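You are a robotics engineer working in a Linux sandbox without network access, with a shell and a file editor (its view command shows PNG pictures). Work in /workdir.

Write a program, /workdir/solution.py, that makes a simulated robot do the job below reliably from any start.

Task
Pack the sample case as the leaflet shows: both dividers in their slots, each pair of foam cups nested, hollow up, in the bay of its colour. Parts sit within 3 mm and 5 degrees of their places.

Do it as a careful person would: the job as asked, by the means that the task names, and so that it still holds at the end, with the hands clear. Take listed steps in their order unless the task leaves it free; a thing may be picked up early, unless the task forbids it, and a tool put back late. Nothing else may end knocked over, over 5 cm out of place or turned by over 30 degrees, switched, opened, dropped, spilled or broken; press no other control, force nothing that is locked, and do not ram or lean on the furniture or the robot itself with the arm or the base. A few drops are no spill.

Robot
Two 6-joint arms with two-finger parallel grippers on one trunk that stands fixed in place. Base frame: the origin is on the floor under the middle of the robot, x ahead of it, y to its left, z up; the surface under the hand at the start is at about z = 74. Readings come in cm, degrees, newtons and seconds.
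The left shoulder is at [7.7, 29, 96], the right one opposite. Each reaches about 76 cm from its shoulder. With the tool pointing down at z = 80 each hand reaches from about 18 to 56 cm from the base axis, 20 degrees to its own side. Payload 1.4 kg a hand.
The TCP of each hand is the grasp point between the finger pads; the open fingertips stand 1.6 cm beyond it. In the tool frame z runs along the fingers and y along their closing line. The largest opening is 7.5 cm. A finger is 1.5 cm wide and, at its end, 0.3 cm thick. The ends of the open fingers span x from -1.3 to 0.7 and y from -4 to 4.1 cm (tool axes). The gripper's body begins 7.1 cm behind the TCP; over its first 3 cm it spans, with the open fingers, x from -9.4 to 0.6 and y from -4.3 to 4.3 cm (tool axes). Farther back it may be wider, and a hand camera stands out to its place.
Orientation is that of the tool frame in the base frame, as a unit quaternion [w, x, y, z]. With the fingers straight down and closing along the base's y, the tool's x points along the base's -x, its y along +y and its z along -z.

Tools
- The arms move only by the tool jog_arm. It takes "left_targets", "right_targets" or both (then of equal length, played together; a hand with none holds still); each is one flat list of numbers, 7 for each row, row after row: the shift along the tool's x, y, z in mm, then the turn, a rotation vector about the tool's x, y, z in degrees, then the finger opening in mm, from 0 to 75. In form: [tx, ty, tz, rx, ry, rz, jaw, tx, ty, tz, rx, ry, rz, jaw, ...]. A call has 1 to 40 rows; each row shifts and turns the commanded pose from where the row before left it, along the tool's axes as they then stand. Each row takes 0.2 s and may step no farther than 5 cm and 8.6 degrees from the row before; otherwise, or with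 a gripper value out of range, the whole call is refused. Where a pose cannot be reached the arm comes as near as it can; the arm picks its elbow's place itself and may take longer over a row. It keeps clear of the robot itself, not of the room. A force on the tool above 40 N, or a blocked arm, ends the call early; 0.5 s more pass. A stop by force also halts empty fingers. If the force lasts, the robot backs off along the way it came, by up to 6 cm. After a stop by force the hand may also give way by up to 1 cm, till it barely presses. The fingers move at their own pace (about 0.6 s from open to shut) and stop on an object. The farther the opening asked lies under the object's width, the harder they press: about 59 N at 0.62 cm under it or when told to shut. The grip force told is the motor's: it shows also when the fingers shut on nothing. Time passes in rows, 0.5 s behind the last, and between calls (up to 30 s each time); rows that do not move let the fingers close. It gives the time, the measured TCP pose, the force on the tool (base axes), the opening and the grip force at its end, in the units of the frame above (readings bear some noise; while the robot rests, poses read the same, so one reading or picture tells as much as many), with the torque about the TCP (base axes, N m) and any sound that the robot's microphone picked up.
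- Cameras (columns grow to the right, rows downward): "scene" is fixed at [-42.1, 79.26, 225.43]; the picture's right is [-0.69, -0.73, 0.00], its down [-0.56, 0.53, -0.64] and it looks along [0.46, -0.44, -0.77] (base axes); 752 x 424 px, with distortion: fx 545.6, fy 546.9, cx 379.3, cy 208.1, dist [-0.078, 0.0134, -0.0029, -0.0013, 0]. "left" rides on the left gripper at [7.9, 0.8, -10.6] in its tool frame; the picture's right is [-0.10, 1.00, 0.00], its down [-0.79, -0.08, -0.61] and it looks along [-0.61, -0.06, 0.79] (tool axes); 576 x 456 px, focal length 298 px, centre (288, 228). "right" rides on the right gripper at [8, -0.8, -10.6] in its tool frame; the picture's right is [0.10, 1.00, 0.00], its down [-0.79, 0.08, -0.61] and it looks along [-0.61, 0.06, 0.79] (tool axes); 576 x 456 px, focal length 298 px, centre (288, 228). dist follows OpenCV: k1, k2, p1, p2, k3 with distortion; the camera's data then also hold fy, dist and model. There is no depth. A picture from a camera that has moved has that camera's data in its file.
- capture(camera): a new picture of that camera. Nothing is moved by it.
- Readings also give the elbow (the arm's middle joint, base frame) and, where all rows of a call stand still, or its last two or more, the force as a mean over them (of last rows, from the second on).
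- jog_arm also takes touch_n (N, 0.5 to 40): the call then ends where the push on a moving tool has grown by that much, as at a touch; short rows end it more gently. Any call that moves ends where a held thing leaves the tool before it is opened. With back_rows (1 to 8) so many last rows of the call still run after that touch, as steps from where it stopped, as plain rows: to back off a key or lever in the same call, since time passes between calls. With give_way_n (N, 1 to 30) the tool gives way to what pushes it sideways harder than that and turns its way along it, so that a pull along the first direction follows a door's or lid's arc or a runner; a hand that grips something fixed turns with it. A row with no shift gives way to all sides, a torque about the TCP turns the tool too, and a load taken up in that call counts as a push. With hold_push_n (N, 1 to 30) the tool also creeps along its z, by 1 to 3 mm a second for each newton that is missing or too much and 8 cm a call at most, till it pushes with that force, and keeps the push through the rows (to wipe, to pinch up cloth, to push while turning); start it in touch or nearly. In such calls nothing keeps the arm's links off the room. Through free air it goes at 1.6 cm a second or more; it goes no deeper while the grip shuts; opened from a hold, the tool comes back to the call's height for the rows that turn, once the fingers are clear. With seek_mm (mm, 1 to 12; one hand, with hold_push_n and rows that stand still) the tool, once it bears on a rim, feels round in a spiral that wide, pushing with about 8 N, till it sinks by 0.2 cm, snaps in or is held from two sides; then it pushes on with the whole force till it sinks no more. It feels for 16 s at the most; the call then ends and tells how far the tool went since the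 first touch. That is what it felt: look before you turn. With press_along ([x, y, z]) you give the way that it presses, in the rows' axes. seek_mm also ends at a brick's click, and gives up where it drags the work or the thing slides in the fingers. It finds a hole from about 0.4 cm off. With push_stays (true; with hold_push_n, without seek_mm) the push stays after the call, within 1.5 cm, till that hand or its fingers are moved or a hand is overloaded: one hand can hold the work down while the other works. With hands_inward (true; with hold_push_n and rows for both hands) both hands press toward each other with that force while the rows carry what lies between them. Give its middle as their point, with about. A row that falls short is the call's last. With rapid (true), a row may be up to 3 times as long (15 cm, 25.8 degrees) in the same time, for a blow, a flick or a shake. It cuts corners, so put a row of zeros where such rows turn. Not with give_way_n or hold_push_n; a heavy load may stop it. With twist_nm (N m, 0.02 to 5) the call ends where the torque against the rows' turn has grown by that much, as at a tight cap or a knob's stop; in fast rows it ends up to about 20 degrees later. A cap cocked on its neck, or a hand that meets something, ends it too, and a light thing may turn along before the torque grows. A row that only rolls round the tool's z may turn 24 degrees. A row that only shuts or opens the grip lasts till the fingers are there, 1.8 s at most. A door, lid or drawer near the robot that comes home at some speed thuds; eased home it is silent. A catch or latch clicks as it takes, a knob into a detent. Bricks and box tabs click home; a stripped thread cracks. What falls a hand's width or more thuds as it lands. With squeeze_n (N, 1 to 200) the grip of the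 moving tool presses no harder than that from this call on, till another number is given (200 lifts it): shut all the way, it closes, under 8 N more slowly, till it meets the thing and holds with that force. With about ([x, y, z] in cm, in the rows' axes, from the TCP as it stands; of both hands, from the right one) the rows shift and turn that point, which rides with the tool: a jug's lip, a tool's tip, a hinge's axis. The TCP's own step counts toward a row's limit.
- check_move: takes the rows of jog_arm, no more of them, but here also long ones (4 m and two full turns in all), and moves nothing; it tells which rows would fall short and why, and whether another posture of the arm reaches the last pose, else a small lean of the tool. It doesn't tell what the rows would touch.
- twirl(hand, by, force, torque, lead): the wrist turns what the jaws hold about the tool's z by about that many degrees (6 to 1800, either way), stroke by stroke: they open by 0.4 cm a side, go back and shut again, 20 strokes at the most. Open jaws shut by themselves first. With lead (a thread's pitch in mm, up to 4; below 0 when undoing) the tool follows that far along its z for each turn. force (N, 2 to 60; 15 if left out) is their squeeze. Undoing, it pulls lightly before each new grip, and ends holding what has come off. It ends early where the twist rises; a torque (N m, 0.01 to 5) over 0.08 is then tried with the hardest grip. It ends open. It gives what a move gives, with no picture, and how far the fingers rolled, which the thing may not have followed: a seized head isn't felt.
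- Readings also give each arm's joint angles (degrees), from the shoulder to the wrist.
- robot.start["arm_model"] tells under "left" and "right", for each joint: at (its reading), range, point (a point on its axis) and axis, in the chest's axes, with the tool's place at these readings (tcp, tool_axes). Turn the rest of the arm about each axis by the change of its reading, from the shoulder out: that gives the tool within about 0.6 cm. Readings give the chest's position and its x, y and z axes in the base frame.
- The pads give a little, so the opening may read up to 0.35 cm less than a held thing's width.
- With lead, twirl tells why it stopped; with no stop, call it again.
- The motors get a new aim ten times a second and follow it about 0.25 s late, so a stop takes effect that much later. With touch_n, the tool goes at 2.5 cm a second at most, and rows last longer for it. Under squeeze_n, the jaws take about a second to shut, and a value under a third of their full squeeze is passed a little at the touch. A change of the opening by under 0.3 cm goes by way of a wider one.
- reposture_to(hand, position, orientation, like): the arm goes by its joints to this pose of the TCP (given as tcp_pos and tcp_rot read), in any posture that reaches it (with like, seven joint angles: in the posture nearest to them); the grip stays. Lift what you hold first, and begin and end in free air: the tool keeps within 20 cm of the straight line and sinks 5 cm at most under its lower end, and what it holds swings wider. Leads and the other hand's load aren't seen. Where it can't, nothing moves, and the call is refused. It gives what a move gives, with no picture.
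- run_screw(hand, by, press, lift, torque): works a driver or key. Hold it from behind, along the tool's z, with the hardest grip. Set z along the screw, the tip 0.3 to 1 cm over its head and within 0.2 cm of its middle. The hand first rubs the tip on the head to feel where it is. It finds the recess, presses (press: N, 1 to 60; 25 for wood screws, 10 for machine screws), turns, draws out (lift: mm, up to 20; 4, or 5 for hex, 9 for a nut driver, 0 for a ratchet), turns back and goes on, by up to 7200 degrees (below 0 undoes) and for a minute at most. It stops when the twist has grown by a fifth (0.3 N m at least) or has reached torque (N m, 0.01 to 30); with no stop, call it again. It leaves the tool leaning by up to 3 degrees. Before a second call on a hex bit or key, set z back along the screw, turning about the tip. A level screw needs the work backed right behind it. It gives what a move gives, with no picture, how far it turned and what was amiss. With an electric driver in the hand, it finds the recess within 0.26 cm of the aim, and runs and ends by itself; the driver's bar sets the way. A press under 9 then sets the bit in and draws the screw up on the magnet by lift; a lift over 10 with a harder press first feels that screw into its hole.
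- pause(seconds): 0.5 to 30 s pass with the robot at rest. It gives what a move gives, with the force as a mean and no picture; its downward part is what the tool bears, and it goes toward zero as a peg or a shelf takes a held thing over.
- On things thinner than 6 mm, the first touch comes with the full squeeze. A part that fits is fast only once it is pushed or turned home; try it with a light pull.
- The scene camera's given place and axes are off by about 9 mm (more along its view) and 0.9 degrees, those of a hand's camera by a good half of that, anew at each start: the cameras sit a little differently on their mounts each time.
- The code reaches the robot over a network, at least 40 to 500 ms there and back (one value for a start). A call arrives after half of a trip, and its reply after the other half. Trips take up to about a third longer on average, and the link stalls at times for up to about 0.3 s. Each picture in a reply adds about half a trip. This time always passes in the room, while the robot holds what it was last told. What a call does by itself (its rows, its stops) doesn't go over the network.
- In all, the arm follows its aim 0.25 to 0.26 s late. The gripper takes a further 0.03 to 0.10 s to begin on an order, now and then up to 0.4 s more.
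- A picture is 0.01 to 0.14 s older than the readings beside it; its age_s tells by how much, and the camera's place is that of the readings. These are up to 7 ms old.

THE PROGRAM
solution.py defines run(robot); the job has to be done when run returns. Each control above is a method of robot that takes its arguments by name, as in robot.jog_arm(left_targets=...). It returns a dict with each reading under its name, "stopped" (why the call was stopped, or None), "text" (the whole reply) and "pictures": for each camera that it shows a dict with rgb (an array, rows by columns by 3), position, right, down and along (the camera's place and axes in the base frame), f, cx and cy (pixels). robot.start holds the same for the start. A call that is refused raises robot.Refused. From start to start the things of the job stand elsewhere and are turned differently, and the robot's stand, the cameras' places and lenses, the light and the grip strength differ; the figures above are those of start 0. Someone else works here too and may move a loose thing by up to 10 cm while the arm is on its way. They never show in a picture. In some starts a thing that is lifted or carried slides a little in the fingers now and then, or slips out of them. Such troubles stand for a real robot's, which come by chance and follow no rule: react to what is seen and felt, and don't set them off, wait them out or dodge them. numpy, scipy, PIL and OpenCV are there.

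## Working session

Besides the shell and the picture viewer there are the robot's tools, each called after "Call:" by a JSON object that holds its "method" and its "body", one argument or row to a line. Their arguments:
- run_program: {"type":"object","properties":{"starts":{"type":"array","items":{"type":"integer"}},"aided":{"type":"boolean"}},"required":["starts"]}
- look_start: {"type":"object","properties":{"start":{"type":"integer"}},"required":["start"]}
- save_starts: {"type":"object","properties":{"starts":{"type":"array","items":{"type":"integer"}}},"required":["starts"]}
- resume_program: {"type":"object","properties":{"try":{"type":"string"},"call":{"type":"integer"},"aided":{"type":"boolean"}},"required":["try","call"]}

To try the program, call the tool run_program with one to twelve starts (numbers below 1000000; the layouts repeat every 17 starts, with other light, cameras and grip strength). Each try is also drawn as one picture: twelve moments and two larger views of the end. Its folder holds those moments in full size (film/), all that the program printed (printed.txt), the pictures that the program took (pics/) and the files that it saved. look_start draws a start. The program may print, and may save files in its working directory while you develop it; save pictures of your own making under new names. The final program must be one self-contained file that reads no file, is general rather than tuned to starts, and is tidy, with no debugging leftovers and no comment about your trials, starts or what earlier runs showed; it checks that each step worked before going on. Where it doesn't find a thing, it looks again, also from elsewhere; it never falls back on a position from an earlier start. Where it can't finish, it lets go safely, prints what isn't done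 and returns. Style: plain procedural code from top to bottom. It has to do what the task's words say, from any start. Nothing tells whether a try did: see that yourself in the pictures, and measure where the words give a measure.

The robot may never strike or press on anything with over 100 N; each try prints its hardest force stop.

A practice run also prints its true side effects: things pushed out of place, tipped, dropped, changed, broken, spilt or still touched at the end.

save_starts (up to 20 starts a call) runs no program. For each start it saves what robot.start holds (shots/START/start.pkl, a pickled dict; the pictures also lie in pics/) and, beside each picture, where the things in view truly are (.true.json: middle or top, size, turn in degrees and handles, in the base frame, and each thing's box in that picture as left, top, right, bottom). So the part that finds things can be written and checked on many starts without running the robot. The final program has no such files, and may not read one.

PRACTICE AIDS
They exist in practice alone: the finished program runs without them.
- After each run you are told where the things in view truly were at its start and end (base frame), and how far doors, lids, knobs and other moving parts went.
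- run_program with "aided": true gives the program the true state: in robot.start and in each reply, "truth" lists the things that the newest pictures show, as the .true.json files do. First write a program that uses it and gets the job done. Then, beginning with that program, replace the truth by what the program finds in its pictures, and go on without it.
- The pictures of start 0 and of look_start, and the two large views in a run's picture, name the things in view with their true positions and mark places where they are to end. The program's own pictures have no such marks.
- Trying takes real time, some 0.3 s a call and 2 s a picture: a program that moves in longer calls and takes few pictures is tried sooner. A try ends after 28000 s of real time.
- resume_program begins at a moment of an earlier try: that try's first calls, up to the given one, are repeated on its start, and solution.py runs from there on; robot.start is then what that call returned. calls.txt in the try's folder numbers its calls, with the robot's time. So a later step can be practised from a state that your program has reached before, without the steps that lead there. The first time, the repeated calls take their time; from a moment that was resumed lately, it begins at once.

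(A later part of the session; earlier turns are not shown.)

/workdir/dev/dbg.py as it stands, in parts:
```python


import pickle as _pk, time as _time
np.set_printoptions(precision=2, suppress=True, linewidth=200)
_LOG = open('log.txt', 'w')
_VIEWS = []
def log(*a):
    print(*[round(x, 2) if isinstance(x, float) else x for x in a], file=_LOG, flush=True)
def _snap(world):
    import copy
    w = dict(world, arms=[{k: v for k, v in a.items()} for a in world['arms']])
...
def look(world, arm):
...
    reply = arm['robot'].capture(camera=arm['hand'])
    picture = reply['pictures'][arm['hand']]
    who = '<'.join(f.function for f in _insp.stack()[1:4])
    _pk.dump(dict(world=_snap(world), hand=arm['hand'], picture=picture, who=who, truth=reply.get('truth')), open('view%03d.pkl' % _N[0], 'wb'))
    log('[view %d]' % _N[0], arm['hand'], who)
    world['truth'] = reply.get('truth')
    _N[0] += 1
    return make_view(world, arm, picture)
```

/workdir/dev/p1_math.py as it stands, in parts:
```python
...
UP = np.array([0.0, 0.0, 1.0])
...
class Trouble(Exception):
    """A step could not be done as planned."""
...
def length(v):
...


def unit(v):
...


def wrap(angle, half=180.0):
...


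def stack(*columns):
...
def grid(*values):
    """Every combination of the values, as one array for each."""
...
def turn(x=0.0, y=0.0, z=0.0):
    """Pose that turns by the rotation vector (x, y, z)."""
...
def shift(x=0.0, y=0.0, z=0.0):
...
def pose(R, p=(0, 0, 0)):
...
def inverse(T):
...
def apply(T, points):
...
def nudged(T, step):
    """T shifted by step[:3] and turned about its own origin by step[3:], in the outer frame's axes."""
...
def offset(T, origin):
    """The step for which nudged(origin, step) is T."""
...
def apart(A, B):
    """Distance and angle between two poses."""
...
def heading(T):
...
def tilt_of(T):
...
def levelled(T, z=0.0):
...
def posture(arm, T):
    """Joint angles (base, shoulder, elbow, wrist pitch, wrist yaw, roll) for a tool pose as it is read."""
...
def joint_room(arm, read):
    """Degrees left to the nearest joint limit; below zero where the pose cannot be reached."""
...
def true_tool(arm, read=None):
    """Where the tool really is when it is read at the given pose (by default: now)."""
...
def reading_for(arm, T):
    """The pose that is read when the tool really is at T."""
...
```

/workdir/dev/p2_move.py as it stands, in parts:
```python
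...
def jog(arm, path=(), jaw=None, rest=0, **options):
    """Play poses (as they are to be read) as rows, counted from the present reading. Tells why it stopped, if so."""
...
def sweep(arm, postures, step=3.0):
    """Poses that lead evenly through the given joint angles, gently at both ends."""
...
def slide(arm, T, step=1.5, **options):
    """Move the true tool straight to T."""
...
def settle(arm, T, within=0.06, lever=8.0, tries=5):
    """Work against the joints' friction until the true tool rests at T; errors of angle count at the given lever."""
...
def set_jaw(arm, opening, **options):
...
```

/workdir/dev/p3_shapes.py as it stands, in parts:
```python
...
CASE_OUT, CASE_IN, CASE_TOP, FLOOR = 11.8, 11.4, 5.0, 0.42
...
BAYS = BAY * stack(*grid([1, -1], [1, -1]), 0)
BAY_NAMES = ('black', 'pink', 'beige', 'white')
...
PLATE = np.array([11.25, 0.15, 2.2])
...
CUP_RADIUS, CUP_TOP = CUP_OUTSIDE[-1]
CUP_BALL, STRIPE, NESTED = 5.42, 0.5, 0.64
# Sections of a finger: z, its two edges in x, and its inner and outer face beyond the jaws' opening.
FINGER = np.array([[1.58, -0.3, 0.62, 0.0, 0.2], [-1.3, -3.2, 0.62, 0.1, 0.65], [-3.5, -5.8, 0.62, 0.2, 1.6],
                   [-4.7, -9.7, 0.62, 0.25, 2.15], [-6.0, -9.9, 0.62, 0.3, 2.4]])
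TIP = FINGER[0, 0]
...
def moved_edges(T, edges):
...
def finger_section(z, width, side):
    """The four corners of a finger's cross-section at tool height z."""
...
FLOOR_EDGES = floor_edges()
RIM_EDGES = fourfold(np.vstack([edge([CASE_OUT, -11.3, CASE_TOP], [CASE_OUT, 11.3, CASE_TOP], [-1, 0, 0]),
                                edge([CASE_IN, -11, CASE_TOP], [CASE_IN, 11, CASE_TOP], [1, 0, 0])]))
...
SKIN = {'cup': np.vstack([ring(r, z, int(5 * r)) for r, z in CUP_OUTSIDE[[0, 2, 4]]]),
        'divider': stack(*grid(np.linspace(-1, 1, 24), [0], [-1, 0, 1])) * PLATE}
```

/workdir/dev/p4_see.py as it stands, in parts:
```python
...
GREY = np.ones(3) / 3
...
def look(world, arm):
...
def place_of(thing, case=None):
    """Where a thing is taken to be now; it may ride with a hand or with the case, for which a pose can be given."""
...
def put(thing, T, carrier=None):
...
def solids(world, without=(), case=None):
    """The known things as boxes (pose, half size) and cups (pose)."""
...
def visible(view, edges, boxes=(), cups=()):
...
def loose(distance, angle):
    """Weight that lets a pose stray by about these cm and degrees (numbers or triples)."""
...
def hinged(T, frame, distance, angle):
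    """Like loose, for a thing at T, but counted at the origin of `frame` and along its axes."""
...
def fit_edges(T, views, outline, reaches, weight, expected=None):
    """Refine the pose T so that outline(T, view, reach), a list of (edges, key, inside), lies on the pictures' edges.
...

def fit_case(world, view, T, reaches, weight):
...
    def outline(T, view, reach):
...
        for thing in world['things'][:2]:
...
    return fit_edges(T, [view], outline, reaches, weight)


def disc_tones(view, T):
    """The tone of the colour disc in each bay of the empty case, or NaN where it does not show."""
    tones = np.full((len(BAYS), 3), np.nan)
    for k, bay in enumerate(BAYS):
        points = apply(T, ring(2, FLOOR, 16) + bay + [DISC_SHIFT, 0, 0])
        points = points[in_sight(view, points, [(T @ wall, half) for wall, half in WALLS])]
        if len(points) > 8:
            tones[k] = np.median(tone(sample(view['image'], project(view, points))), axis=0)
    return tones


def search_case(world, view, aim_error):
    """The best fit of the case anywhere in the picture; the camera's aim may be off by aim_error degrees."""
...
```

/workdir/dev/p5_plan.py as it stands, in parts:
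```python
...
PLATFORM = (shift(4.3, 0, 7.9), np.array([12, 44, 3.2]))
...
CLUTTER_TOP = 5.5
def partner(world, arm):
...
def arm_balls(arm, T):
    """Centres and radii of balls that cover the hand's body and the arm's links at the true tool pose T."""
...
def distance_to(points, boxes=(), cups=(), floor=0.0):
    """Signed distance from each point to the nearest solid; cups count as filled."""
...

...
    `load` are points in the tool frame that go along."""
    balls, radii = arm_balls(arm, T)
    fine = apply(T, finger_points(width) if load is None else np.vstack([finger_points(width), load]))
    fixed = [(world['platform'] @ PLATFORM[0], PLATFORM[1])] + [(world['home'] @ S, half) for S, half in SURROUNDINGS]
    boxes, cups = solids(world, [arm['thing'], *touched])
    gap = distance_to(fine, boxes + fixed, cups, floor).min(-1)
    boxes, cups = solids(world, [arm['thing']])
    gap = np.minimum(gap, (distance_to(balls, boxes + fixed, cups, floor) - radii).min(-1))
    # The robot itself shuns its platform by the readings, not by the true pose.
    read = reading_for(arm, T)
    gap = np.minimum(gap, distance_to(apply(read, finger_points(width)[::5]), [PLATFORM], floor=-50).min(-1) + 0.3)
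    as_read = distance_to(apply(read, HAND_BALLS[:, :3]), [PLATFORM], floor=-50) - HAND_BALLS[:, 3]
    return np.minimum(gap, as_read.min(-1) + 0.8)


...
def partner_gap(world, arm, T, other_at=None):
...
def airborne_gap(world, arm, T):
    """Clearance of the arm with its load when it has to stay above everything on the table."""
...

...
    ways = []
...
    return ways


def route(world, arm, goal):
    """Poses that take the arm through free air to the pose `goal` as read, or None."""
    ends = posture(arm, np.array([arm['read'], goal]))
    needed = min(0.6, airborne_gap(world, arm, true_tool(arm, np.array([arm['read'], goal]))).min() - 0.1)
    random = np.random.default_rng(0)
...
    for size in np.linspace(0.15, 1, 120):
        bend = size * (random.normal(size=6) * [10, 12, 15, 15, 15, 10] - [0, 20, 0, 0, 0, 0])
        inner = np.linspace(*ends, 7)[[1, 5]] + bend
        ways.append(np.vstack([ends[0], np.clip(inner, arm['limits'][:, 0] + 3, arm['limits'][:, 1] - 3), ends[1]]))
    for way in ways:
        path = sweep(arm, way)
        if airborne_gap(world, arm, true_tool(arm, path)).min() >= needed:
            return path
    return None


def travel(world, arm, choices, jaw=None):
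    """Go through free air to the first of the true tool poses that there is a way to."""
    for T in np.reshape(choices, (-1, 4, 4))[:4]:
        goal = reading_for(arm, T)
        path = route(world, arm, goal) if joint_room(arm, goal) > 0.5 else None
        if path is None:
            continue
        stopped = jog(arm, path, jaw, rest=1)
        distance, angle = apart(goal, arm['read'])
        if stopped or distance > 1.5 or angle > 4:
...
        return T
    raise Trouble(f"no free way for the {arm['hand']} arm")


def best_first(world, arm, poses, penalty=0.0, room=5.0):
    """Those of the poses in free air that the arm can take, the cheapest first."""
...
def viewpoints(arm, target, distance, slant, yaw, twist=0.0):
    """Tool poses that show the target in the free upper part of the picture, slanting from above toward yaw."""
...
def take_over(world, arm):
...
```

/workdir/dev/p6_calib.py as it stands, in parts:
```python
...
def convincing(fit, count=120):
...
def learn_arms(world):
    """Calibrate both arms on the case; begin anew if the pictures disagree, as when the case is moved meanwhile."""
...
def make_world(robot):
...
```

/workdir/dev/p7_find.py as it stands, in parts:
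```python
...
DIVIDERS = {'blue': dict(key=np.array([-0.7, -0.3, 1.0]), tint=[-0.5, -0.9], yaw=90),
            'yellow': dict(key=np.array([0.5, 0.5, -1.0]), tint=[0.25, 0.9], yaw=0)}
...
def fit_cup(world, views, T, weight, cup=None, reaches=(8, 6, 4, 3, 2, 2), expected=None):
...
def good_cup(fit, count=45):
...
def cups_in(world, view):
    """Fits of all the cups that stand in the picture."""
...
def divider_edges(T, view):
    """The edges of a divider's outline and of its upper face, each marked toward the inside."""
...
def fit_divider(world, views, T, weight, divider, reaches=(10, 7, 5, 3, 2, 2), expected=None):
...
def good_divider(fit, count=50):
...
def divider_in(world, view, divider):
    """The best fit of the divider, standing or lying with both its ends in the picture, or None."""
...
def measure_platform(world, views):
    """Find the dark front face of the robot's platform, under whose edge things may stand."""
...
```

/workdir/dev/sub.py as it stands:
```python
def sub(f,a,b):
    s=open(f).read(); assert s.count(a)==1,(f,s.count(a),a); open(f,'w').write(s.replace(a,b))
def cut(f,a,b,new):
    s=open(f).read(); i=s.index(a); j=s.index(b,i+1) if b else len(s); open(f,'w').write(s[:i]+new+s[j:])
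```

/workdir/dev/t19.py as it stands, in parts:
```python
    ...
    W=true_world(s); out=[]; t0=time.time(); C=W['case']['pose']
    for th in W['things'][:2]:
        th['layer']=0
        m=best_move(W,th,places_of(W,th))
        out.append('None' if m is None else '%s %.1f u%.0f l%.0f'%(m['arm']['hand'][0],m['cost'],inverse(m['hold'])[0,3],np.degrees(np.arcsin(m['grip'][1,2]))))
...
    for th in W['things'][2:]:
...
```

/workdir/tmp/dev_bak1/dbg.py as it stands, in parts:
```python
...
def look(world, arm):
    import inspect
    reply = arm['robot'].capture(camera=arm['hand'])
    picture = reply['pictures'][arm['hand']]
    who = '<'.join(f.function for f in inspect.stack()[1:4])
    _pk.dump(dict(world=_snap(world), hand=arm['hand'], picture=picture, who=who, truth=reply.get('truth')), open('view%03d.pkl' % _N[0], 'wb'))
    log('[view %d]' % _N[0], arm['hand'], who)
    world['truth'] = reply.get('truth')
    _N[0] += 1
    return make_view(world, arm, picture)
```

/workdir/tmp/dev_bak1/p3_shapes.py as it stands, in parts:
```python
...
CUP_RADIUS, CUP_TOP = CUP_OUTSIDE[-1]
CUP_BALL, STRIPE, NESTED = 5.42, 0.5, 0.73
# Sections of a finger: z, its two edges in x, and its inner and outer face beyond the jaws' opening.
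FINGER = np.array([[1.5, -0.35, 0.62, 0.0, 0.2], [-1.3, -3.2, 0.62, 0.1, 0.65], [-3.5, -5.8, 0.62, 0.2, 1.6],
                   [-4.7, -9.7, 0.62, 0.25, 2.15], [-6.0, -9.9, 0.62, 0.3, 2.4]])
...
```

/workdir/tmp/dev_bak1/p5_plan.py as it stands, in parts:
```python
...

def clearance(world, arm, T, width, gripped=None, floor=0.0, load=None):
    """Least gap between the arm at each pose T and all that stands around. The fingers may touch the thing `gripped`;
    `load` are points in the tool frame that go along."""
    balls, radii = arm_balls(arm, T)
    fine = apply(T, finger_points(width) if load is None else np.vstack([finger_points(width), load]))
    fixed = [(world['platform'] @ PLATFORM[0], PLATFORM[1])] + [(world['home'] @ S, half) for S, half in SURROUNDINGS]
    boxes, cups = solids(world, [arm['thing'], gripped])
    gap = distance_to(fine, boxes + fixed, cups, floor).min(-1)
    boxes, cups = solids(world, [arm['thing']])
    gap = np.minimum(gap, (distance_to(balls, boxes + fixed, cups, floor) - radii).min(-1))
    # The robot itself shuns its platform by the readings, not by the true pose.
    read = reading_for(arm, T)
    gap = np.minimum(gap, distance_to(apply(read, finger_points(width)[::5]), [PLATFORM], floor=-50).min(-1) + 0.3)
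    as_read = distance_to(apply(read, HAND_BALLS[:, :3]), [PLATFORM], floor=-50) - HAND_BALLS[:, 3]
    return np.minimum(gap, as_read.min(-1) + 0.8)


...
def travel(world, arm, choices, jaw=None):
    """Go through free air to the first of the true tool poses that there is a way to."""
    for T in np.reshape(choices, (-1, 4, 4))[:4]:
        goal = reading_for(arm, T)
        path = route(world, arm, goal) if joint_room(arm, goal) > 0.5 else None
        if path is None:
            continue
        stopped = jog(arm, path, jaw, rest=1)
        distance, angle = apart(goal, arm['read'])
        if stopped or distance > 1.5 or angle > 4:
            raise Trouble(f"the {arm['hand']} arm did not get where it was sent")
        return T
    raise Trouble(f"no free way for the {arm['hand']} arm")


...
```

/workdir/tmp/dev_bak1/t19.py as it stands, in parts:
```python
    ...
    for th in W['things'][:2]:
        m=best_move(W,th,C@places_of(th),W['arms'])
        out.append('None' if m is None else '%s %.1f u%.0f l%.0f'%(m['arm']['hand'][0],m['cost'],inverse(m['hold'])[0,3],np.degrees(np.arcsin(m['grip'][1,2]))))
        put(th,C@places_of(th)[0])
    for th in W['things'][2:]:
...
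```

```bash
cd /workdir/dev; cp -r /workdir/dev /workdir/tmp/dev_bak1; python3 - <<'E'
from sub import *
sub('p3_shapes.py',"5.42, 0.5, 0.73","5.42, 0.5, 0.64")
sub('p3_shapes.py',"[[1.5, -0.35, 0.62, 0.0, 0.2]","[[1.58, -0.3, 0.62, 0.0, 0.2]")
cut('p4_see.py',"def fit_case(","def disc_tones",'''def fit_case(world, view, T, reaches, weight):
    """Fit the case by its cards, its rim and the tops of the dividers that are packed."""
    def outline(T, view, reach):
        hiding = solids(world, case=T)
        parts = [(visible(view, moved_edges(T, np.vstack([FLOOR_EDGES, RIM_EDGES])), *hiding), GREY, None)]
        for thing in world['things'][:2]:
            if thing['packed']:
                edges = divider_edges(place_of(thing, T), view)
                edges = edges[edges[:, 2] > T[2, 3] + FLOOR + 2 * PLATE[2] - 0.15]
                parts.append((visible(view, edges, *hiding), DIVIDERS[thing['name']]['key'] if reach > 2 else None, None))
        return parts
    return fit_edges(T, [view], outline, reaches, weight)


''')
sub('p5_plan.py','''def clearance(world, arm, T, width, gripped=None, floor=0.0, load=None):
    """Least gap between the arm at each pose T and all that stands around. The fingers may touch the thing `gripped`;
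    `load` are points in the tool frame that go along."""''','''def clearance(world, arm, T, width, touched=(), floor=0.0, load=None):
    """Least gap between the arm at each pose T and all that stands around. The fingers may meet the things `touched`;
    `load` are points in the tool frame that go along."""''')
sub('p5_plan.py',"solids(world, [arm['thing'], gripped])","solids(world, [arm['thing'], *touched])")
cut('p5_plan.py',"def route(","def travel",'''def level_ways(arm, goal):
    """Rows of joint angles that carry the held thing straight to the goal without tipping it, turning either way."""
    hold = arm['thing']['pose']
    start, end = true_tool(arm, np.array([arm['read'], goal])) @ hold
    step = offset(end, start)
    ways = []
    for extra in (0, -360):
        steps = np.linspace(0, 1, 25)[:, None] * (step + np.r_[0, 0, 0, extra * unit(step[3:])])
        reads = reading_for(arm, nudged(start, steps) @ inverse(hold))
        if joint_room(arm, reads).min() > 1 and np.abs(np.diff(posture(arm, reads), axis=0)).max() < 30:
            ways.append(posture(arm, reads))
    return ways


def route(world, arm, goal):
    """Poses that take the arm through free air to the pose `goal` as read, or None."""
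    ends = posture(arm, np.array([arm['read'], goal]))
    needed = min(0.6, airborne_gap(world, arm, true_tool(arm, np.array([arm['read'], goal]))).min() - 0.1)
    random = np.random.default_rng(0)
    ways = ([] if arm['thing'] is None else level_ways(arm, goal)) + [ends]
    for size in np.linspace(0.15, 1, 120):
        bend = size * (random.normal(size=6) * [10, 12, 15, 15, 15, 10] - [0, 20, 0, 0, 0, 0])
        inner = np.linspace(*ends, 7)[[1, 5]] + bend
        ways.append(np.vstack([ends[0], np.clip(inner, arm['limits'][:, 0] + 3, arm['limits'][:, 1] - 3), ends[1]]))
    for way in ways:
        path = sweep(arm, way)
        if airborne_gap(world, arm, true_tool(arm, path)).min() >= needed:
            return path
    return None


''')
sub('p5_plan.py','''            raise Trouble(f"the {arm['hand']} arm did not get where it was sent")''','''            raise Trouble(f"the {arm['hand']} arm did not get where it was sent ({stopped or 'it fell short'})")''')
E
cat > p8_grip.py <<'E'


# ---------------------------------------------------------------- choosing grips

LEAN, CUP_DEPTH = 33.0, 0.55
OPEN = {'cup': 2.0, 'divider': 1.5}
LOOSE = {'cup': 0.85, 'divider': 0.9}
SHUT = 0.5


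def cup_grips():
    """Tool poses in a cup's frame that pinch its rim, twice (as taken and as held), and their costs."""
    azimuth, flip, twist = grid(np.arange(0, 360, 3), [0, 180], [0, 10, 20])
    wall = turn(z=azimuth) @ shift(0, 4.97, 3.62) @ turn(x=180 - LEAN) @ turn(z=flip)
    grips = wall @ shift(z=CUP_DEPTH) @ turn(y=-twist) @ shift(-0.15, 0, -TIP)
    return grips, grips, twist / 40


def divider_grips():
    """Tool poses in a standing divider's frame, the poses once it hangs free between the pads, and their costs."""
    along, flip, pitch, lean = grid([-6, -4.5, -3, 3, 4.5, 6], [0, 180], [-20, -10, 0, 10, 20],
                                    [0, -10, 10, -20, 20, -26, 26, -32, 32])
    top = shift(along, 0, PLATE[2] - np.where(lean == 0, 1.0, 0.45))
    hand = turn(z=flip) @ turn(y=180 - pitch) @ shift(0.3, 0, -0.8)
    holds = top @ hand
    end_unseen = inverse(holds)[:, 0, 3] > 0
    return top @ turn(x=lean) @ hand, holds, np.abs(along) / 15 + np.abs(pitch) / 40 + np.abs(lean) / 3 + end_unseen


def backed(T, height=CLUTTER_TOP + 1.2):
    """The tool drawn back along its fingers until their tips stand at the given height."""
    tip = T[..., 2, 3] + TIP * T[..., 2, 2]
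    return T @ shift(z=-np.maximum(height - tip, 2) / np.maximum(-T[..., 2, 2], 0.4))


def way_up(world, thing, T):
    """Three shifts that take a thing from T up into free air, out from the platform's edge if it stands near that."""
    skin = apply(T, SKIN[thing['kind']])
    first, margin = (0.4, 1.2) if thing['kind'] == 'cup' else (1.7, 4.5)
    away = max(0, apply(world['platform'] @ PLATFORM[0], PLATFORM[1])[0] + margin - skin[:, 0].min())
    return shift([0, away, away], 0, [first, 1.4 * first, max(CLUTTER_TOP + 0.9 - skin[:, 2].min(), 2 * first)])


def release_tools(thing, goal, holds):
    """Tool poses for letting go at the goal. A cup is kept high enough for the outer finger to clear the cup below,
    and as far toward the fingers as it will slide off them."""
    if thing['kind'] == 'divider':
        return shift(z=0.05) @ place_of(goal) @ holds
    tips = apply(holds, finger_section(TIP, 0, 1)[[0, 2]])
    depth = (stack(CUP_RADIUS - length(tips[..., :2]), 3.6 - tips[..., 2]) @ [0.545, 0.839]).max(-1)
    lift = np.clip((depth + 0.1) / 0.839 - NESTED, 0.08, 0.6) if goal['layer'] else np.full(depth.shape, 0.1)
    outward = unit(tips.mean(-2) * [1, 1, 0])
    return place_of(goal) @ pose(np.eye(3), lift[..., None] * (UP + 0.55 * outward)) @ holds


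def rating(world, arm, thing, T, tools, width, enough):
    """Cost of taking or leaving the thing at T with each of the tool poses: infinite without reach or room there, on
    the way that the open fingers take, and on the way with the thing."""
    touched = [thing] + [t for t in world['things'] if t['kind'] == 'cup' and t['pose'] is not None
                         and length(place_of(t)[:3, 3] - T[:3, 3]) < 2]
    empty = np.stack([tools, tools @ shift(z=-1), backed(tools)], axis=1)
    laden = way_up(world, thing, T) @ tools[:, None]
    room = joint_room(arm, reading_for(arm, np.concatenate([empty, laden], axis=1))).min(1)
    gap = np.full(len(tools), -1.0)
    some = room > 3
    if some.any():
        gap[some] = clearance(world, arm, tools[some], width, touched)
        some &= gap > enough
    if some.any():
        gap[some] = np.minimum(clearance(world, arm, empty[some], width, touched).min(1),
                               clearance(world, arm, laden[some], SHUT, touched).min(1))
    cost = np.maximum(0, 1 - room / 18) ** 2 * 3 + np.maximum(0, 1 - gap / (0.4 + 3 * max(enough, 0))) * 2
    return np.where(gap > enough, cost, np.inf)


def goal_rating(world, arm, thing, goal, holds, enough=0.03):
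    return rating(world, arm, thing, place_of(goal), release_tools(thing, goal, holds), LOOSE[thing['kind']], enough)


def best_move(world, thing, goals):
    """The cheapest way to take a thing to one of the goals, or None. In the case the fingers open only a little."""
    start = place_of(thing)
    grips, holds, base = cup_grips() if thing['kind'] == 'cup' else divider_grips()
    width, enough = (LOOSE[thing['kind']], 0.03) if over_case(world, start) else (OPEN[thing['kind']], 0.25)
    best = dict(cost=np.inf)
    for arm in world['arms']:
        taking = base + rating(world, arm, thing, start, start @ grips, width, enough)
        some = np.flatnonzero(np.isfinite(taking))
        for goal in goals if len(some) else ():
            cost = taking[some] + goal_rating(world, arm, thing, goal, holds[some])
            if cost.min() < best['cost']:
                k = some[cost.argmin()]
                best = dict(cost=cost.min(), arm=arm, grip=grips[k], hold=holds[k], width=width)
    return best if np.isfinite(best['cost']) else None


def over_case(world, T):
    return np.abs(apply(inverse(world['case']['pose']), T[:3, 3])[:2]).max() < CASE_OUT


def places_of(world, thing):
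    """Where the thing belongs in the case; either end may point either way."""
    if thing['kind'] == 'divider':
        place = shift(z=FLOOR + PLATE[2]) @ turn(z=DIVIDERS[thing['name']]['yaw'])
    else:
        place = shift(*BAYS[thing['bay'], :2], FLOOR + NESTED * thing['layer']) @ turn(z=90)
    return [dict(pose=place @ turn(z=yaw), carrier=world['case'], layer=thing['layer']) for yaw in (0, 180)]


def free_spots(world, cup, near):
    """Goals on the board where a cup can wait, the roomiest ones close to the point `near`."""
    spots = apply(world['home'], stack(*grid(np.arange(-14, 7, 2), np.arange(-38, 39, 2)), 0))
    boxes, cups = solids(world, [cup])
    room = distance_to(spots + 3.5 * UP, boxes + [(world['platform'] @ shift(z=-3) @ PLATFORM[0], PLATFORM[1])], cups, -20)
    inside = np.abs(apply(inverse(world['case']['pose']), spots)[:, :2]).max(1) < CASE_OUT
    clips = np.abs(apply(inverse(world['home']), spots)[:, 1]) < 15
    cost = np.where(inside | clips | (room < 6), np.inf, length(spots - near) / 10 - np.minimum(room, 9))
    goals = []
    for _ in range(2):
        if np.isfinite(cost).any():
            spot = spots[cost.argmin()]
            goals += [dict(pose=shift(*spot[:2]) @ turn(z=yaw), carrier=None, layer=0) for yaw in range(0, 360, 45)]
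            cost[length(spots - spot) < 12] = np.inf
    return goals
E
cat > p9_track.py <<'E'


# ---------------------------------------------------------------- keeping track of things

def make_things():
    things = [dict(kind='divider', name=name) for name in DIVIDERS]
    things += [dict(kind='cup', name=name, bay=bay) for bay, name in enumerate(BAY_NAMES) for _ in (0, 1)]
    return [dict(thing, pose=None, carrier=None, last=None, packed=False, layer=0, tries=0) for thing in things]


def called(thing):
    return f"{thing['name']} {thing['kind']}"


def lose(thing):
    thing.update(last=place_of(thing)[:3, 3], pose=None, carrier=None, packed=False)


def fit_thing(world, views, T, weight, thing, reaches=(8, 6, 4, 3, 2, 2)):
    if thing['kind'] == 'cup':
        fit = fit_cup(world, views, T, weight, thing, reaches)
        return dict(fit, good=good_cup(fit, 35))
    fit = fit_divider(world, views, T, weight, thing, reaches)
    return dict(fit, good=good_divider(fit, 25))


def sight_case(world, view):
    """The case's pose as this picture shows it, or None."""
    weight = loose([0.3, 0.3, 0.15], [0.3, 0.3, 0.7])
    fit = fit_case(world, view, levelled(world['case']['pose']), (7, 5, 3, 2, 2), weight)
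    log('   case', offset(fit['pose'], world['case']['pose']), fit['count'], fit['share'])
    return fit['pose'] if convincing(fit, 40) else None


def at_rest(world, view, fit, cup):
    """A cup's pose from its fit; one that is nearly level is taken to stand on its foot."""
    T = fit['pose']
    if tilt_of(T) < 7:
        T = levelled(T @ shift(z=CUP_TOP), T[2, 3])
        T = fit_cup(world, [view], T, loose([0.5, 0.5, 0.3], [0.1, 0.1, 5]), cup, (4, 3, 2))['pose']
    return T


def notice(world, view):
    """Note the cups and missing dividers that the picture shows."""
    for fit in cups_in(world, view):
        bay = np.argmin(length((fit['tone'] + [0.12, 0, 0] - view['discs']) * [0.6, 1, 1]))
        pair = [t for t in world['things'] if t.get('bay') == bay and all(t is not arm['thing'] for arm in world['arms'])]
        distances = [5 if t['pose'] is None else length(place_of(t)[:3, 3] - fit['pose'][:3, 3]) for t in pair]
        for distance, k in sorted(zip(distances, range(2))):
            if not pair[k]['packed']:
                put(pair[k], at_rest(world, view, fit, pair[k]))
                log('   noticed', pair[k]['name'], distance, pair[k]['pose'][:3, 3], tilt_of(pair[k]['pose']))
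            if not pair[k]['packed'] or distance < 3:
                break
    for divider in world['things'][:2]:
        fit = divider_in(world, view, divider) if divider['pose'] is None else None
        if fit:
            put(divider, fit['pose'])
            log('   noticed', divider['name'], fit['pose'][:3, 3], heading(fit['pose']), tilt_of(fit['pose']))


def look_at(world, target, slants=(0, 10, 20, 30, 40), distances=(30, 34), toward=None):
    """A picture of the target, taken by a free hand and, if given, looking about toward that heading; or None."""
    distance, slant, yaw, twist = grid(distances, slants, np.arange(-180, 180, 15), [0, 20, -20])
    askew = wrap(yaw, 90) / 80 if toward is None else wrap(yaw - toward) / 40
    penalty = np.abs(slant - slants[0]) / 25 + np.abs(distance - distances[0]) / 20 + np.abs(askew)
    for arm in world['arms'] if target[1] > 0 else world['arms'][::-1]:
        poses = viewpoints(arm, target, distance, slant, yaw, twist)
        if arm['thing'] is None and (joint_room(arm, reading_for(arm, poses)) > 5).any():
            take_over(world, arm)
            choices = best_first(world, arm, poses, penalty)
            if len(choices):
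                travel(world, arm, choices, jaw=0)
                return look(world, arm)
    return None


def survey(world, wanted, near=None):
    """Look over the table, beginning near the given point, until the wanted things are all found."""
    spots = [(-16, 0), (-8, 24), (-11, 41), (8, 39), (-8, -24), (-11, -41), (8, -39), (8, 21), (8, -21), (0, 0)]
    spots = apply(world['home'], [(x, y, 2) for x, y in spots])
    if near is not None:
        spots = np.vstack([[near[0], near[1], 2], spots[np.argsort(length(spots - near))]])
    views = []
    for slants, spot in itertools.product(((0, 10, 20, 30, 40), (40, 30, 20)), spots):
        if all(thing['pose'] is not None for thing in wanted):
            break
        view = look_at(world, spot, slants, (34, 30))
        if view is not None:
            notice(world, view)
            views.append(view)
    return views


def find_case(world):
    """Look at the case from above, and search for it if it has been moved. Gives the picture."""
    for x, y in ((0, 0), (0, 12), (0, -12), (-10, 0)):
        view = look_at(world, world['case']['pose'][:3, 3] + [x, y, 2], (15, 25, 35), (34, 30, 38))
        if view is not None:
            case = sight_case(world, view)
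            if case is None:
                fit = search_case(world, view, 0)
                case = fit['pose'] if convincing(fit) else None
            if case is not None:
                world['case']['pose'] = case
                return view
    raise Trouble('the case is not to be seen')


def inspect(world, view, thing, strict=1.0):
    """Measure a thing in the case and note whether it sits in its place. An upper cup also tells of the lower one:
    their walls have the same centre."""
    fit = fit_thing(world, [view], place_of(thing), loose(0.4, 3), thing)
    if not fit['good']:
        log('INSPECT unseen', called(thing), fit['count'], fit['share'], fit.get('stripe'))
        return None
    T = fit['pose']
    goal = min(map(place_of, places_of(world, thing)), key=lambda goal: apart(T, goal)[1])
    marks = [[0, 0, 0], [0, 0, 1.8], [0, 0, CUP_BALL * thing['layer']]] if thing['kind'] == 'cup' else [[-9, 0, 2], [9, 0, 2]]
    misses = length((apply(T, marks) - apply(goal, marks)) * [1, 1, 0.6])
    thing['packed'] = misses.max() < 0.28 - 0.07 * strict and apart(T, goal)[1] < 4.5 - strict
    thing['rests_badly'] = thing['layer'] == 1 and misses[-1] > 0.28 - 0.07 * strict
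    put(thing, goal if thing['packed'] and thing['kind'] == 'divider' else T, world['case'])
    log('INSPECT', called(thing), thing['layer'], thing['packed'], misses, offset(T, goal), fit['count'], fit['share'])
    return thing['packed']


def inspect_closely(world, thing, strict):
    """Inspect a thing in the case from the side, from one viewpoint after another until it is seen."""
    middle = place_of(thing)[:3, 3]
    first = heading(place_of(thing)) + 70 if thing['kind'] == 'divider' else -90 * np.sign(middle[1])
    for toward in first + np.array([0, 120, 240]):
        view = look_at(world, middle + 2 * UP, (35, 45, 25), (21, 24, 28) if thing['kind'] == 'cup' else (28, 32), toward)
        case = None if view is None else sight_case(world, view)
        if case is not None:
            world['case']['pose'] = case
            if inspect(world, view, thing, strict) is not None:
                return
    lose(thing)


def review(world):
    """Find the case anew, and check all that is packed and not covered."""
    view = find_case(world)
    for thing in world['things']:
        covered = any(t['packed'] and t['layer'] > thing['layer'] and t.get('bay') == thing.get('bay') for t in world['things'])
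        if thing['packed'] and not covered:
            inspect_closely(world, thing, 0)
E
cat > pa_handle.py <<'E'


# ---------------------------------------------------------------- handling

SQUEEZE = 15


def firmly(stopped):
    if stopped:
        raise Trouble(f'the arm was stopped ({stopped})')


def sight_resting(world, arm, thing):
    """Look at a thing that the hand is about to take. Tells whether it is about where it was thought to be."""
    view, before = look(world, arm), place_of(thing)
    play = ([0.6, 0.6, 0.3], [3, 3, 4]) if thing['kind'] == 'cup' else ([0.3, 0.4, 0.1], [0.3, 0.3, 1])
    fit = fit_thing(world, [view], before, hinged(before, before, *play), thing)
    log('   resting', thing['name'], offset(fit['pose'], before), fit['count'], fit['share'], fit['good'])
    if not fit['good']:
        lose(thing)
        raise Trouble(f'the {called(thing)} is not where it was')
    put(thing, fit['pose'], thing['carrier'])
    distance, angle = apart(fit['pose'], before)
    return distance < 0.8 and angle < 6


def sight_held(world, arm, views):
    """Measure how the thing sits in the fingers. Its own hand's camera sees a divider only edge on."""
    thing, pads = arm['thing'], true_tool(arm) @ shift(0, 0, 1.1)
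    edge_on = thing['kind'] == 'divider' and len(views) == 1
    play = ([0.3, 0.15, 0.02], [0.2, 0.2, 1.5]) if edge_on else ([0.5, 0.15, 0.3], [2, 5, 2.5])
    fits = []
    for swing, slip in ((0, 0), (8, 0), (-8, 0), (0, 0.5), (18, 0.3), (-18, 0.3), (30, 0.3), (-30, 0.3)):
        T = pads @ shift(z=slip) @ turn(y=swing) @ inverse(pads) @ place_of(thing)
        fits.append(fit_thing(world, views, T, hinged(T, pads, *play), thing))
        if fits[-1]['good'] and (fits[-1]['share'] > 0.82 or edge_on):
            break
    fit = max(fits, key=lambda fit: fit['good'] * fit['share'] * fit['count'])
    log('   held', thing['name'], hinged(fit['pose'], pads, 1, 1) @ offset(fit['pose'], place_of(thing)), fit['count'], fit['share'], fit['good'], len(fits), 'width', arm['width'])
    if not fit['good']:
        lose(thing)
        arm['thing'] = None
        raise Trouble(f'the {called(thing)} is not in the fingers')
    put(thing, fit['pose'], arm)


def pick_up(world, thing, move):
    """Take the thing with the planned grip and lift it clear."""
    arm, grip = move['arm'], move['grip']
    log('move', called(thing), arm['hand'], move['cost'])
    take_over(world, arm)
    travel(world, arm, backed(place_of(thing) @ grip), jaw=10 * move['width'])
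    for back in (2, 0):
        if not sight_resting(world, arm, thing):
            raise Trouble(f'the {called(thing)} has shifted')
        tool = place_of(thing) @ grip @ shift(z=-back)
        firmly(slide(arm, tool, 0.8))
        settle(arm, tool, 0.12 if back else 0.06, 3)
    if apart(true_tool(arm), tool)[0] > 0.25:
        raise Trouble(f'the fingers do not get to the {called(thing)}')
    log('   at grip', offset(true_tool(arm), tool))
    start = place_of(thing)
    set_jaw(arm, 0, squeeze_n=SQUEEZE)
    thing.update(carrier=arm, pose=inverse(move['hold']), packed=False)
    arm['thing'] = thing
    for lift in way_up(world, thing, start):
        firmly(slide(arm, lift @ tool, 1.0))
    jog(arm, rest=2)
    sight_held(world, arm, [look(world, arm)])


def tool_for(arm, goal, lift=np.eye(4)):
    """The tool pose that holds the thing ready to be let go at the goal, shifted by lift."""
    return lift @ release_tools(arm['thing'], goal, inverse(arm['thing']['pose']))


def post_watcher(world, arm, goal):
    """Bring the other hand's camera to where it sees the face of the divider that the arm is about to insert."""
    other, T = partner(world, arm), place_of(goal)
    distance, slant, yaw, twist = grid([26, 30, 34, 38], [40, 48, 56, 64], np.arange(-180, 180, 10), [0, 20, -20])
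    poses = viewpoints(other, T[:3, 3] + 3 * UP, distance, slant, yaw, twist)
    askew = np.abs(wrap(yaw - heading(T) - 90, 90))
    eyes = (poses @ other['seat'])[:, :3, 3]
    targets = apply(T, [[-11, 0, 4], [0, 0, 4], [11, 0, 4]])
    sights = targets + np.linspace(0.15, 1, 8)[:, None, None] * (eyes[:, None, None] - targets)
    balls, radii = arm_balls(arm, true_tool(arm))
    hidden = ((length(sights[..., None, :] - balls) - radii).min((1, 3)) < 1).sum(1)
    penalty = (askew / 35) ** 2 + distance / 12 + np.abs(slant - 56) / 25 + 2 * hidden
    clear = joint_room(other, reading_for(other, poses)) > 5
    clear[clear] = partner_gap(world, other, poses[clear], tool_for(arm, goal)) > 1.5
    travel(world, other, best_first(world, other, poses[clear], penalty[clear]), jaw=0)


def sight_work(world, arm, goal, watched=False):
    """Measure the case and the held thing anew, if `watched` with the other hand's camera as well."""
    views = [look(world, arm)]
    if goal['carrier'] is not None:
        case = sight_case(world, views[0])
        if case is None:
            raise Trouble('the case is not where it was')
        world['case']['pose'] = case
    if watched:
        view = look(world, partner(world, arm))
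        seen = sight_case(world, view)
        if seen is None:
            raise Trouble('the other hand does not see the case')
        views.append(dict(view, pose=world['case']['pose'] @ inverse(seen) @ view['pose']))
    sight_held(world, arm, views)


def steer(world, arm, goal, height, within, tries=4):
    """Bring the held thing to a height over its goal, and correct it by the pictures. Tells how far off it stays."""
    thing = arm['thing']
    divider = thing['kind'] == 'divider'
    for _ in range(tries):
        tool = tool_for(arm, goal, shift(z=height))
        firmly(slide(arm, tool, 0.8))
        settle(arm, tool, 0.5 * within, 11 if divider else 5, 5 if tries > 1 else 1)
        sight_work(world, arm, goal, divider)
        wanted = tool_for(arm, goal, shift(z=height)) @ thing['pose']
        miss = length((apply(place_of(thing), SKIN[thing['kind']]) - apply(wanted, SKIN[thing['kind']])) * [1, 1, 0.6]).max()
        log('   at', height, 'miss', miss, offset(place_of(thing), wanted), 'tool', offset(true_tool(arm), tool))
        if miss < within:
            break
    return miss


def let_go(arm):
    """Open the fingers a little, if they hold something, and draw them out along themselves."""
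    thing = arm['thing']
    if thing is not None:
        put(thing, place_of(thing))
        set_jaw(arm, 10 * LOOSE[thing['kind']])
        arm['thing'] = None
    tool = true_tool(arm)
    if tool[2, 3] + TIP * tool[2, 2] < CLUTTER_TOP + 0.6:
        slide(arm, tool @ shift(z=-1.6), 0.5)
        slide(arm, backed(tool))
        jog(arm, rest=1)


def set_down(world, arm, goal):
    """Carry the held thing to the goal, lower it under the cameras' watch, let it go and see how it sits."""
    thing = arm['thing']
    high = way_up(world, thing, place_of(goal))[-1]
    take_over(world, arm)
    travel(world, arm, tool_for(arm, goal, high))
    sight_work(world, arm, goal)
    if thing['kind'] == 'divider':
        post_watcher(world, arm, goal)
        sight_work(world, arm, goal, True)
        for height, within, tries in ((4.85, 0.1, 6), (3.8, 0.25, 1), (1.8, 0.3, 1), (0, 0.2, 2)):
            if steer(world, arm, goal, height, within, tries) > 2 * within:
                raise Trouble(f'the {called(thing)} does not go into its slots')
    else:
        steer(world, arm, goal, high[2, 3] - 1, 0.4, 2)
        if steer(world, arm, goal, 0.8, 0.15, 3) > 0.5:
            raise Trouble(f'the {called(thing)} does not get down to its place')
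        tool = tool_for(arm, goal)
        firmly(slide(arm, tool, 0.5))
        settle(arm, tool, 0.06, 4)
        log('   release', offset(true_tool(arm), tool), 'lift', (tool @ thing['pose'])[2, 3] - place_of(goal)[2, 3], 'gap', clearance(world, arm, true_tool(arm), LOOSE['cup'], [t for t in world['things'] if t.get('bay') == thing['bay']]), 'az', unit((true_tool(arm) - place_of(goal))[:2, 3]))
    let_go(arm)
    thing.update(pose=goal['pose'], carrier=goal['carrier'])
    if goal['carrier'] is not None:
        thing['tries'] += 1
        strict = 1.0 if thing['tries'] < 3 else 0.3
        view = look(world, arm)
        case = sight_case(world, view)
        if case is not None:
            world['case']['pose'] = case
        if thing['kind'] == 'divider' or case is None or not inspect(world, view, thing, strict):
            inspect_closely(world, thing, strict)
E
cat > pb_main.py <<'E'


# ---------------------------------------------------------------- the job

def next_thing(world):
    """The first thing in the leaflet's order that is not packed, or None. Of two like cups, a missing one or the one
    nearer to the case comes first."""
    for divider in world['things'][:2]:
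        if not divider['packed']:
            return divider
    for layer, bay in itertools.product((0, 1), range(len(BAYS))):
        waiting = [t for t in world['things'] if t.get('bay') == bay and not t['packed']]
        if len(waiting) == 2 - layer:
            cup = min(waiting, key=lambda t: 0 if t['pose'] is None else length((place_of(t) - world['case']['pose'])[:3, 3]))
            cup['layer'] = layer
            return cup
    return None


def take(world, thing):
    """Pick the thing up with a grip for its place or, failing that, for a spot from where it can be taken anew."""
    if thing['pose'] is None:
        survey(world, [thing], thing['last'])
        if thing['pose'] is None:
            raise Trouble(f'the {called(thing)} is not to be seen')
    move = None if thing.get('rests_badly') else best_move(world, thing, places_of(world, thing))
    if move is None and thing['kind'] == 'cup':
        move = best_move(world, thing, free_spots(world, thing, place_of(thing)[:3, 3]))
    if move is None:
        raise Trouble(f'there is no grip for the {called(thing)}')
    pick_up(world, thing, move)


def deliver(world, arm):
    """Bring the held thing to its place or, if the grip does not allow that, set it down to be taken anew."""
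    thing = arm['thing']
    choices = [] if thing.get('rests_badly') else [places_of(world, thing)]
    if thing['kind'] == 'cup':
        choices.append(free_spots(world, thing, place_of(thing)[:3, 3]))
    for goals in choices:
        costs = [goal_rating(world, arm, thing, goal, inverse(thing['pose'])[None], -0.06)[0] for goal in goals]
        log('   deliver', np.array(costs))
        if np.isfinite(costs).any():
            set_down(world, arm, goals[np.argmin(costs)])
            if goals[0]['carrier'] is None and thing.pop('rests_badly', False):
                for cup in world['things']:
                    if cup['packed'] and cup.get('bay') == thing['bay']:
                        inspect_closely(world, cup, 1)
            return
    raise Trouble(f'the {called(thing)} cannot be set down as it is held')


def get_clear(world):
    """Bring both hands up into free air, with what they still hold."""
    for arm in world['arms']:
        if arm['thing'] is not None:
            try:
                sight_held(world, arm, [look(world, arm)])
            except Trouble as trouble:
                print(trouble)
        if arm['thing'] is None:
            if arm['jaw'] < 10 * SHUT and true_tool(arm)[2, 3] < 2 * CLUTTER_TOP:
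                set_jaw(arm, 10 * LOOSE['cup'])
            let_go(arm)
        else:
            slide(arm, way_up(world, arm['thing'], place_of(arm['thing']))[-1] @ true_tool(arm), 1.0)


def pack(world):
    """Work through the steps, taking stock after any trouble, until a last review finds everything in place."""
    troubles, reviewed = 0, True
    for _ in range(70):
        try:
            holders = [arm for arm in world['arms'] if arm['thing'] is not None]
            if holders:
                deliver(world, holders[0])
            elif not reviewed:
                review(world)
                reviewed = True
                if next_thing(world) is None:
                    return
            elif next_thing(world) is None:
                reviewed = False
            else:
                take(world, next_thing(world))
        except Trouble as trouble:
            print(trouble)
            log('TROUBLE', trouble)
            troubles, reviewed = troubles + 1, False
            if troubles > 8:
                return
            get_clear(world)


def run(robot):
    world = make_world(robot)
    learn_arms(world)
    world['things'] = make_things()
    measure_platform(world, survey(world, world['things']))
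    pack(world)
    find_case(world)
    print('Not packed:', [called(t) for t in world['things'] if not t['packed']])
E
sed -i 's/    import inspect$/    import inspect as _insp/; s/inspect.stack()/_insp.stack()/' dbg.py
python3 - <<'E'
s=open('/workdir/dev/t19.py').read()
s=s.replace("C@places_of(th),W['arms']","places_of(W,th)").replace("put(th,C@places_of(th)[0])","put(th,place_of(places_of(W,th)[0]))").replace("    for th in W['things'][:2]:\n","    for th in W['things'][:2]:\n        th['layer']=0\n")
open('/workdir/dev/t19.py','w').write(s)
E
python3 t19.py; ./build.sh dbg.py
```

```text
0 r 0.2 u-3 l0 | r 0.2 u-3 l0 | r2.1/r0.2 |  -- /r0.8 |  -- /r1.9 | l2.1/l0.3 | r2.1/r0.3 | r2.1/r0.3 | l2.1/l0.4 | r2.6/r0.7 19.1
1 r 0.2 u-3 l0 | r 0.2 u-3 l0 | l2.6/l0.4 | r2.9/r0.6 | r3.2/r0.4 | r2.7/l0.3 | r2.1/r0.2 | l2.1/l0.4 | l2.2/l0.4 |  -- /r0.8 19.1
2 l 0.2 u-3 l0 | l 0.2 u-3 l0 | l2.6/l0.4 | r2.1/r0.2 | r2.1/r0.4 | l4.3/l0.4 | l2.1/l0.4 | l2.1/l0.4 | l2.1/l0.2 | r2.1/r0.5 19.9
3 l 0.4 u-5 l0 | l 0.3 u-5 l0 | l2.6/l0.4 | r2.1/r0.2 | r2.4/r0.4 |  -- /l0.8 | l2.2/l0.4 | l2.1/l0.4 | l2.1/l0.4 | l2.8/r0.6 21.9
4 l 0.2 u-3 l0 | l 0.2 u-3 l0 | l2.6/l0.4 | l2.1/l0.2 | r2.2/r0.4 | l2.6/l0.5 | l2.2/l0.4 | l2.4/l0.7 | l2.1/l0.3 | l2.7/r0.6 21.2
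5 l 3.5 u-3 l10 | l 10.0 u-3 l26 | r2.5/l0.4 | r2.1/r0.2 | r2.8/l1.0 | l3.2/l1.2 |  -- /l0.7 | l2.1/l0.4 |  -- /l0.5 | r2.7/r0.9 19.6
6 l 0.2 u-3 l0 | l 0.2 u-3 l0 | l2.1/l0.2 | r2.1/r0.2 | r2.1/r0.2 | l2.4/l0.5 | r2.1/r0.2 | l2.1/l0.4 | l3.6/l0.5 | r2.3/r0.6 17.5
7 l 0.2 u-3 l0 | l 0.2 u-3 l0 | l2.1/l0.2 | r2.1/r0.2 | r2.1/r0.2 | l4.3/l2.3 | r2.1/r0.2 | l2.1/l0.5 | l2.1/l0.2 | l2.1/r0.4 17.1
8 r 0.2 u-3 l0 | r 0.2 u-3 l0 | r2.9/l0.4 | r2.2/r0.4 | r2.2/r0.4 |  -- /r0.4 | r2.1/r0.3 | l2.1/l0.5 | l2.1/l0.4 | r2.1/r0.4 19.5
9 l 0.4 u-6 l0 | l 0.4 u-6 l0 | r2.5/l0.4 | l2.1/l0.2 |  -- /r1.2 | l2.3/l0.6 | l2.2/l0.4 | l2.1/r0.4 | l2.1/l0.4 | r3.4/r0.9 19.1
10 r 0.2 u-3 l0 | r 0.2 u-3 l0 | l2.6/l0.4 | l2.7/r0.5 | r2.2/r0.5 | r3.8/r1.3 | r2.1/r0.2 |  -- /r0.7 | l2.8/l0.6 | r2.1/r0.4 19.3
11 r 0.4 u-5 l0 | r 0.4 u-5 l0 | r2.6/l0.4 | r2.3/r0.6 | r2.1/r0.2 | l2.1/l0.2 | r2.2/r0.5 | r2.8/l0.6 |  -- /l0.4 | r2.1/r0.4 20.5
12 l 0.4 u-6 l0 | l 0.4 u-6 l0 | r2.5/l0.4 | l2.1/l0.2 |  -- /r1.2 | l3.0/l1.2 | l2.2/l0.4 | l2.1/r0.4 | l2.1/l0.4 | r2.1/r0.4 25.6
13 l 0.2 u-3 l0 | l 0.2 u-3 l0 | l2.6/l0.4 | l2.1/l0.2 | r2.2/r0.4 | l2.8/l0.7 | l2.2/l0.4 | l2.1/r0.4 | l2.1/l0.4 | l2.1/l0.4 23.3
14 l 3.5 u-3 l10 | l 10.0 u-3 l26 |  -- /l1.5 | r2.1/r0.2 | r2.1/r0.2 |  -- /l0.4 |  -- /r1.3 | l2.1/l0.4 | l2.1/l0.2 | r2.6/r1.0 19.9
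15 l 0.2 u-3 l0 | l 0.2 u-3 l0 | l2.1/l0.2 | r2.1/r0.2 | r2.1/r0.2 | l3.1/l1.2 | r2.1/r0.2 | l2.1/l0.4 | l2.1/l0.4 |  -- /r0.7 18.1
16 l 0.4 u-6 l0 | l 0.4 u-6 l0 |  -- /l0.5 | l2.1/l0.2 |  -- /r0.5 | l2.1/l0.2 | r2.1/r0.4 | l2.1/r0.4 | l2.2/l0.4 | r2.7/r0.9 21.1
```

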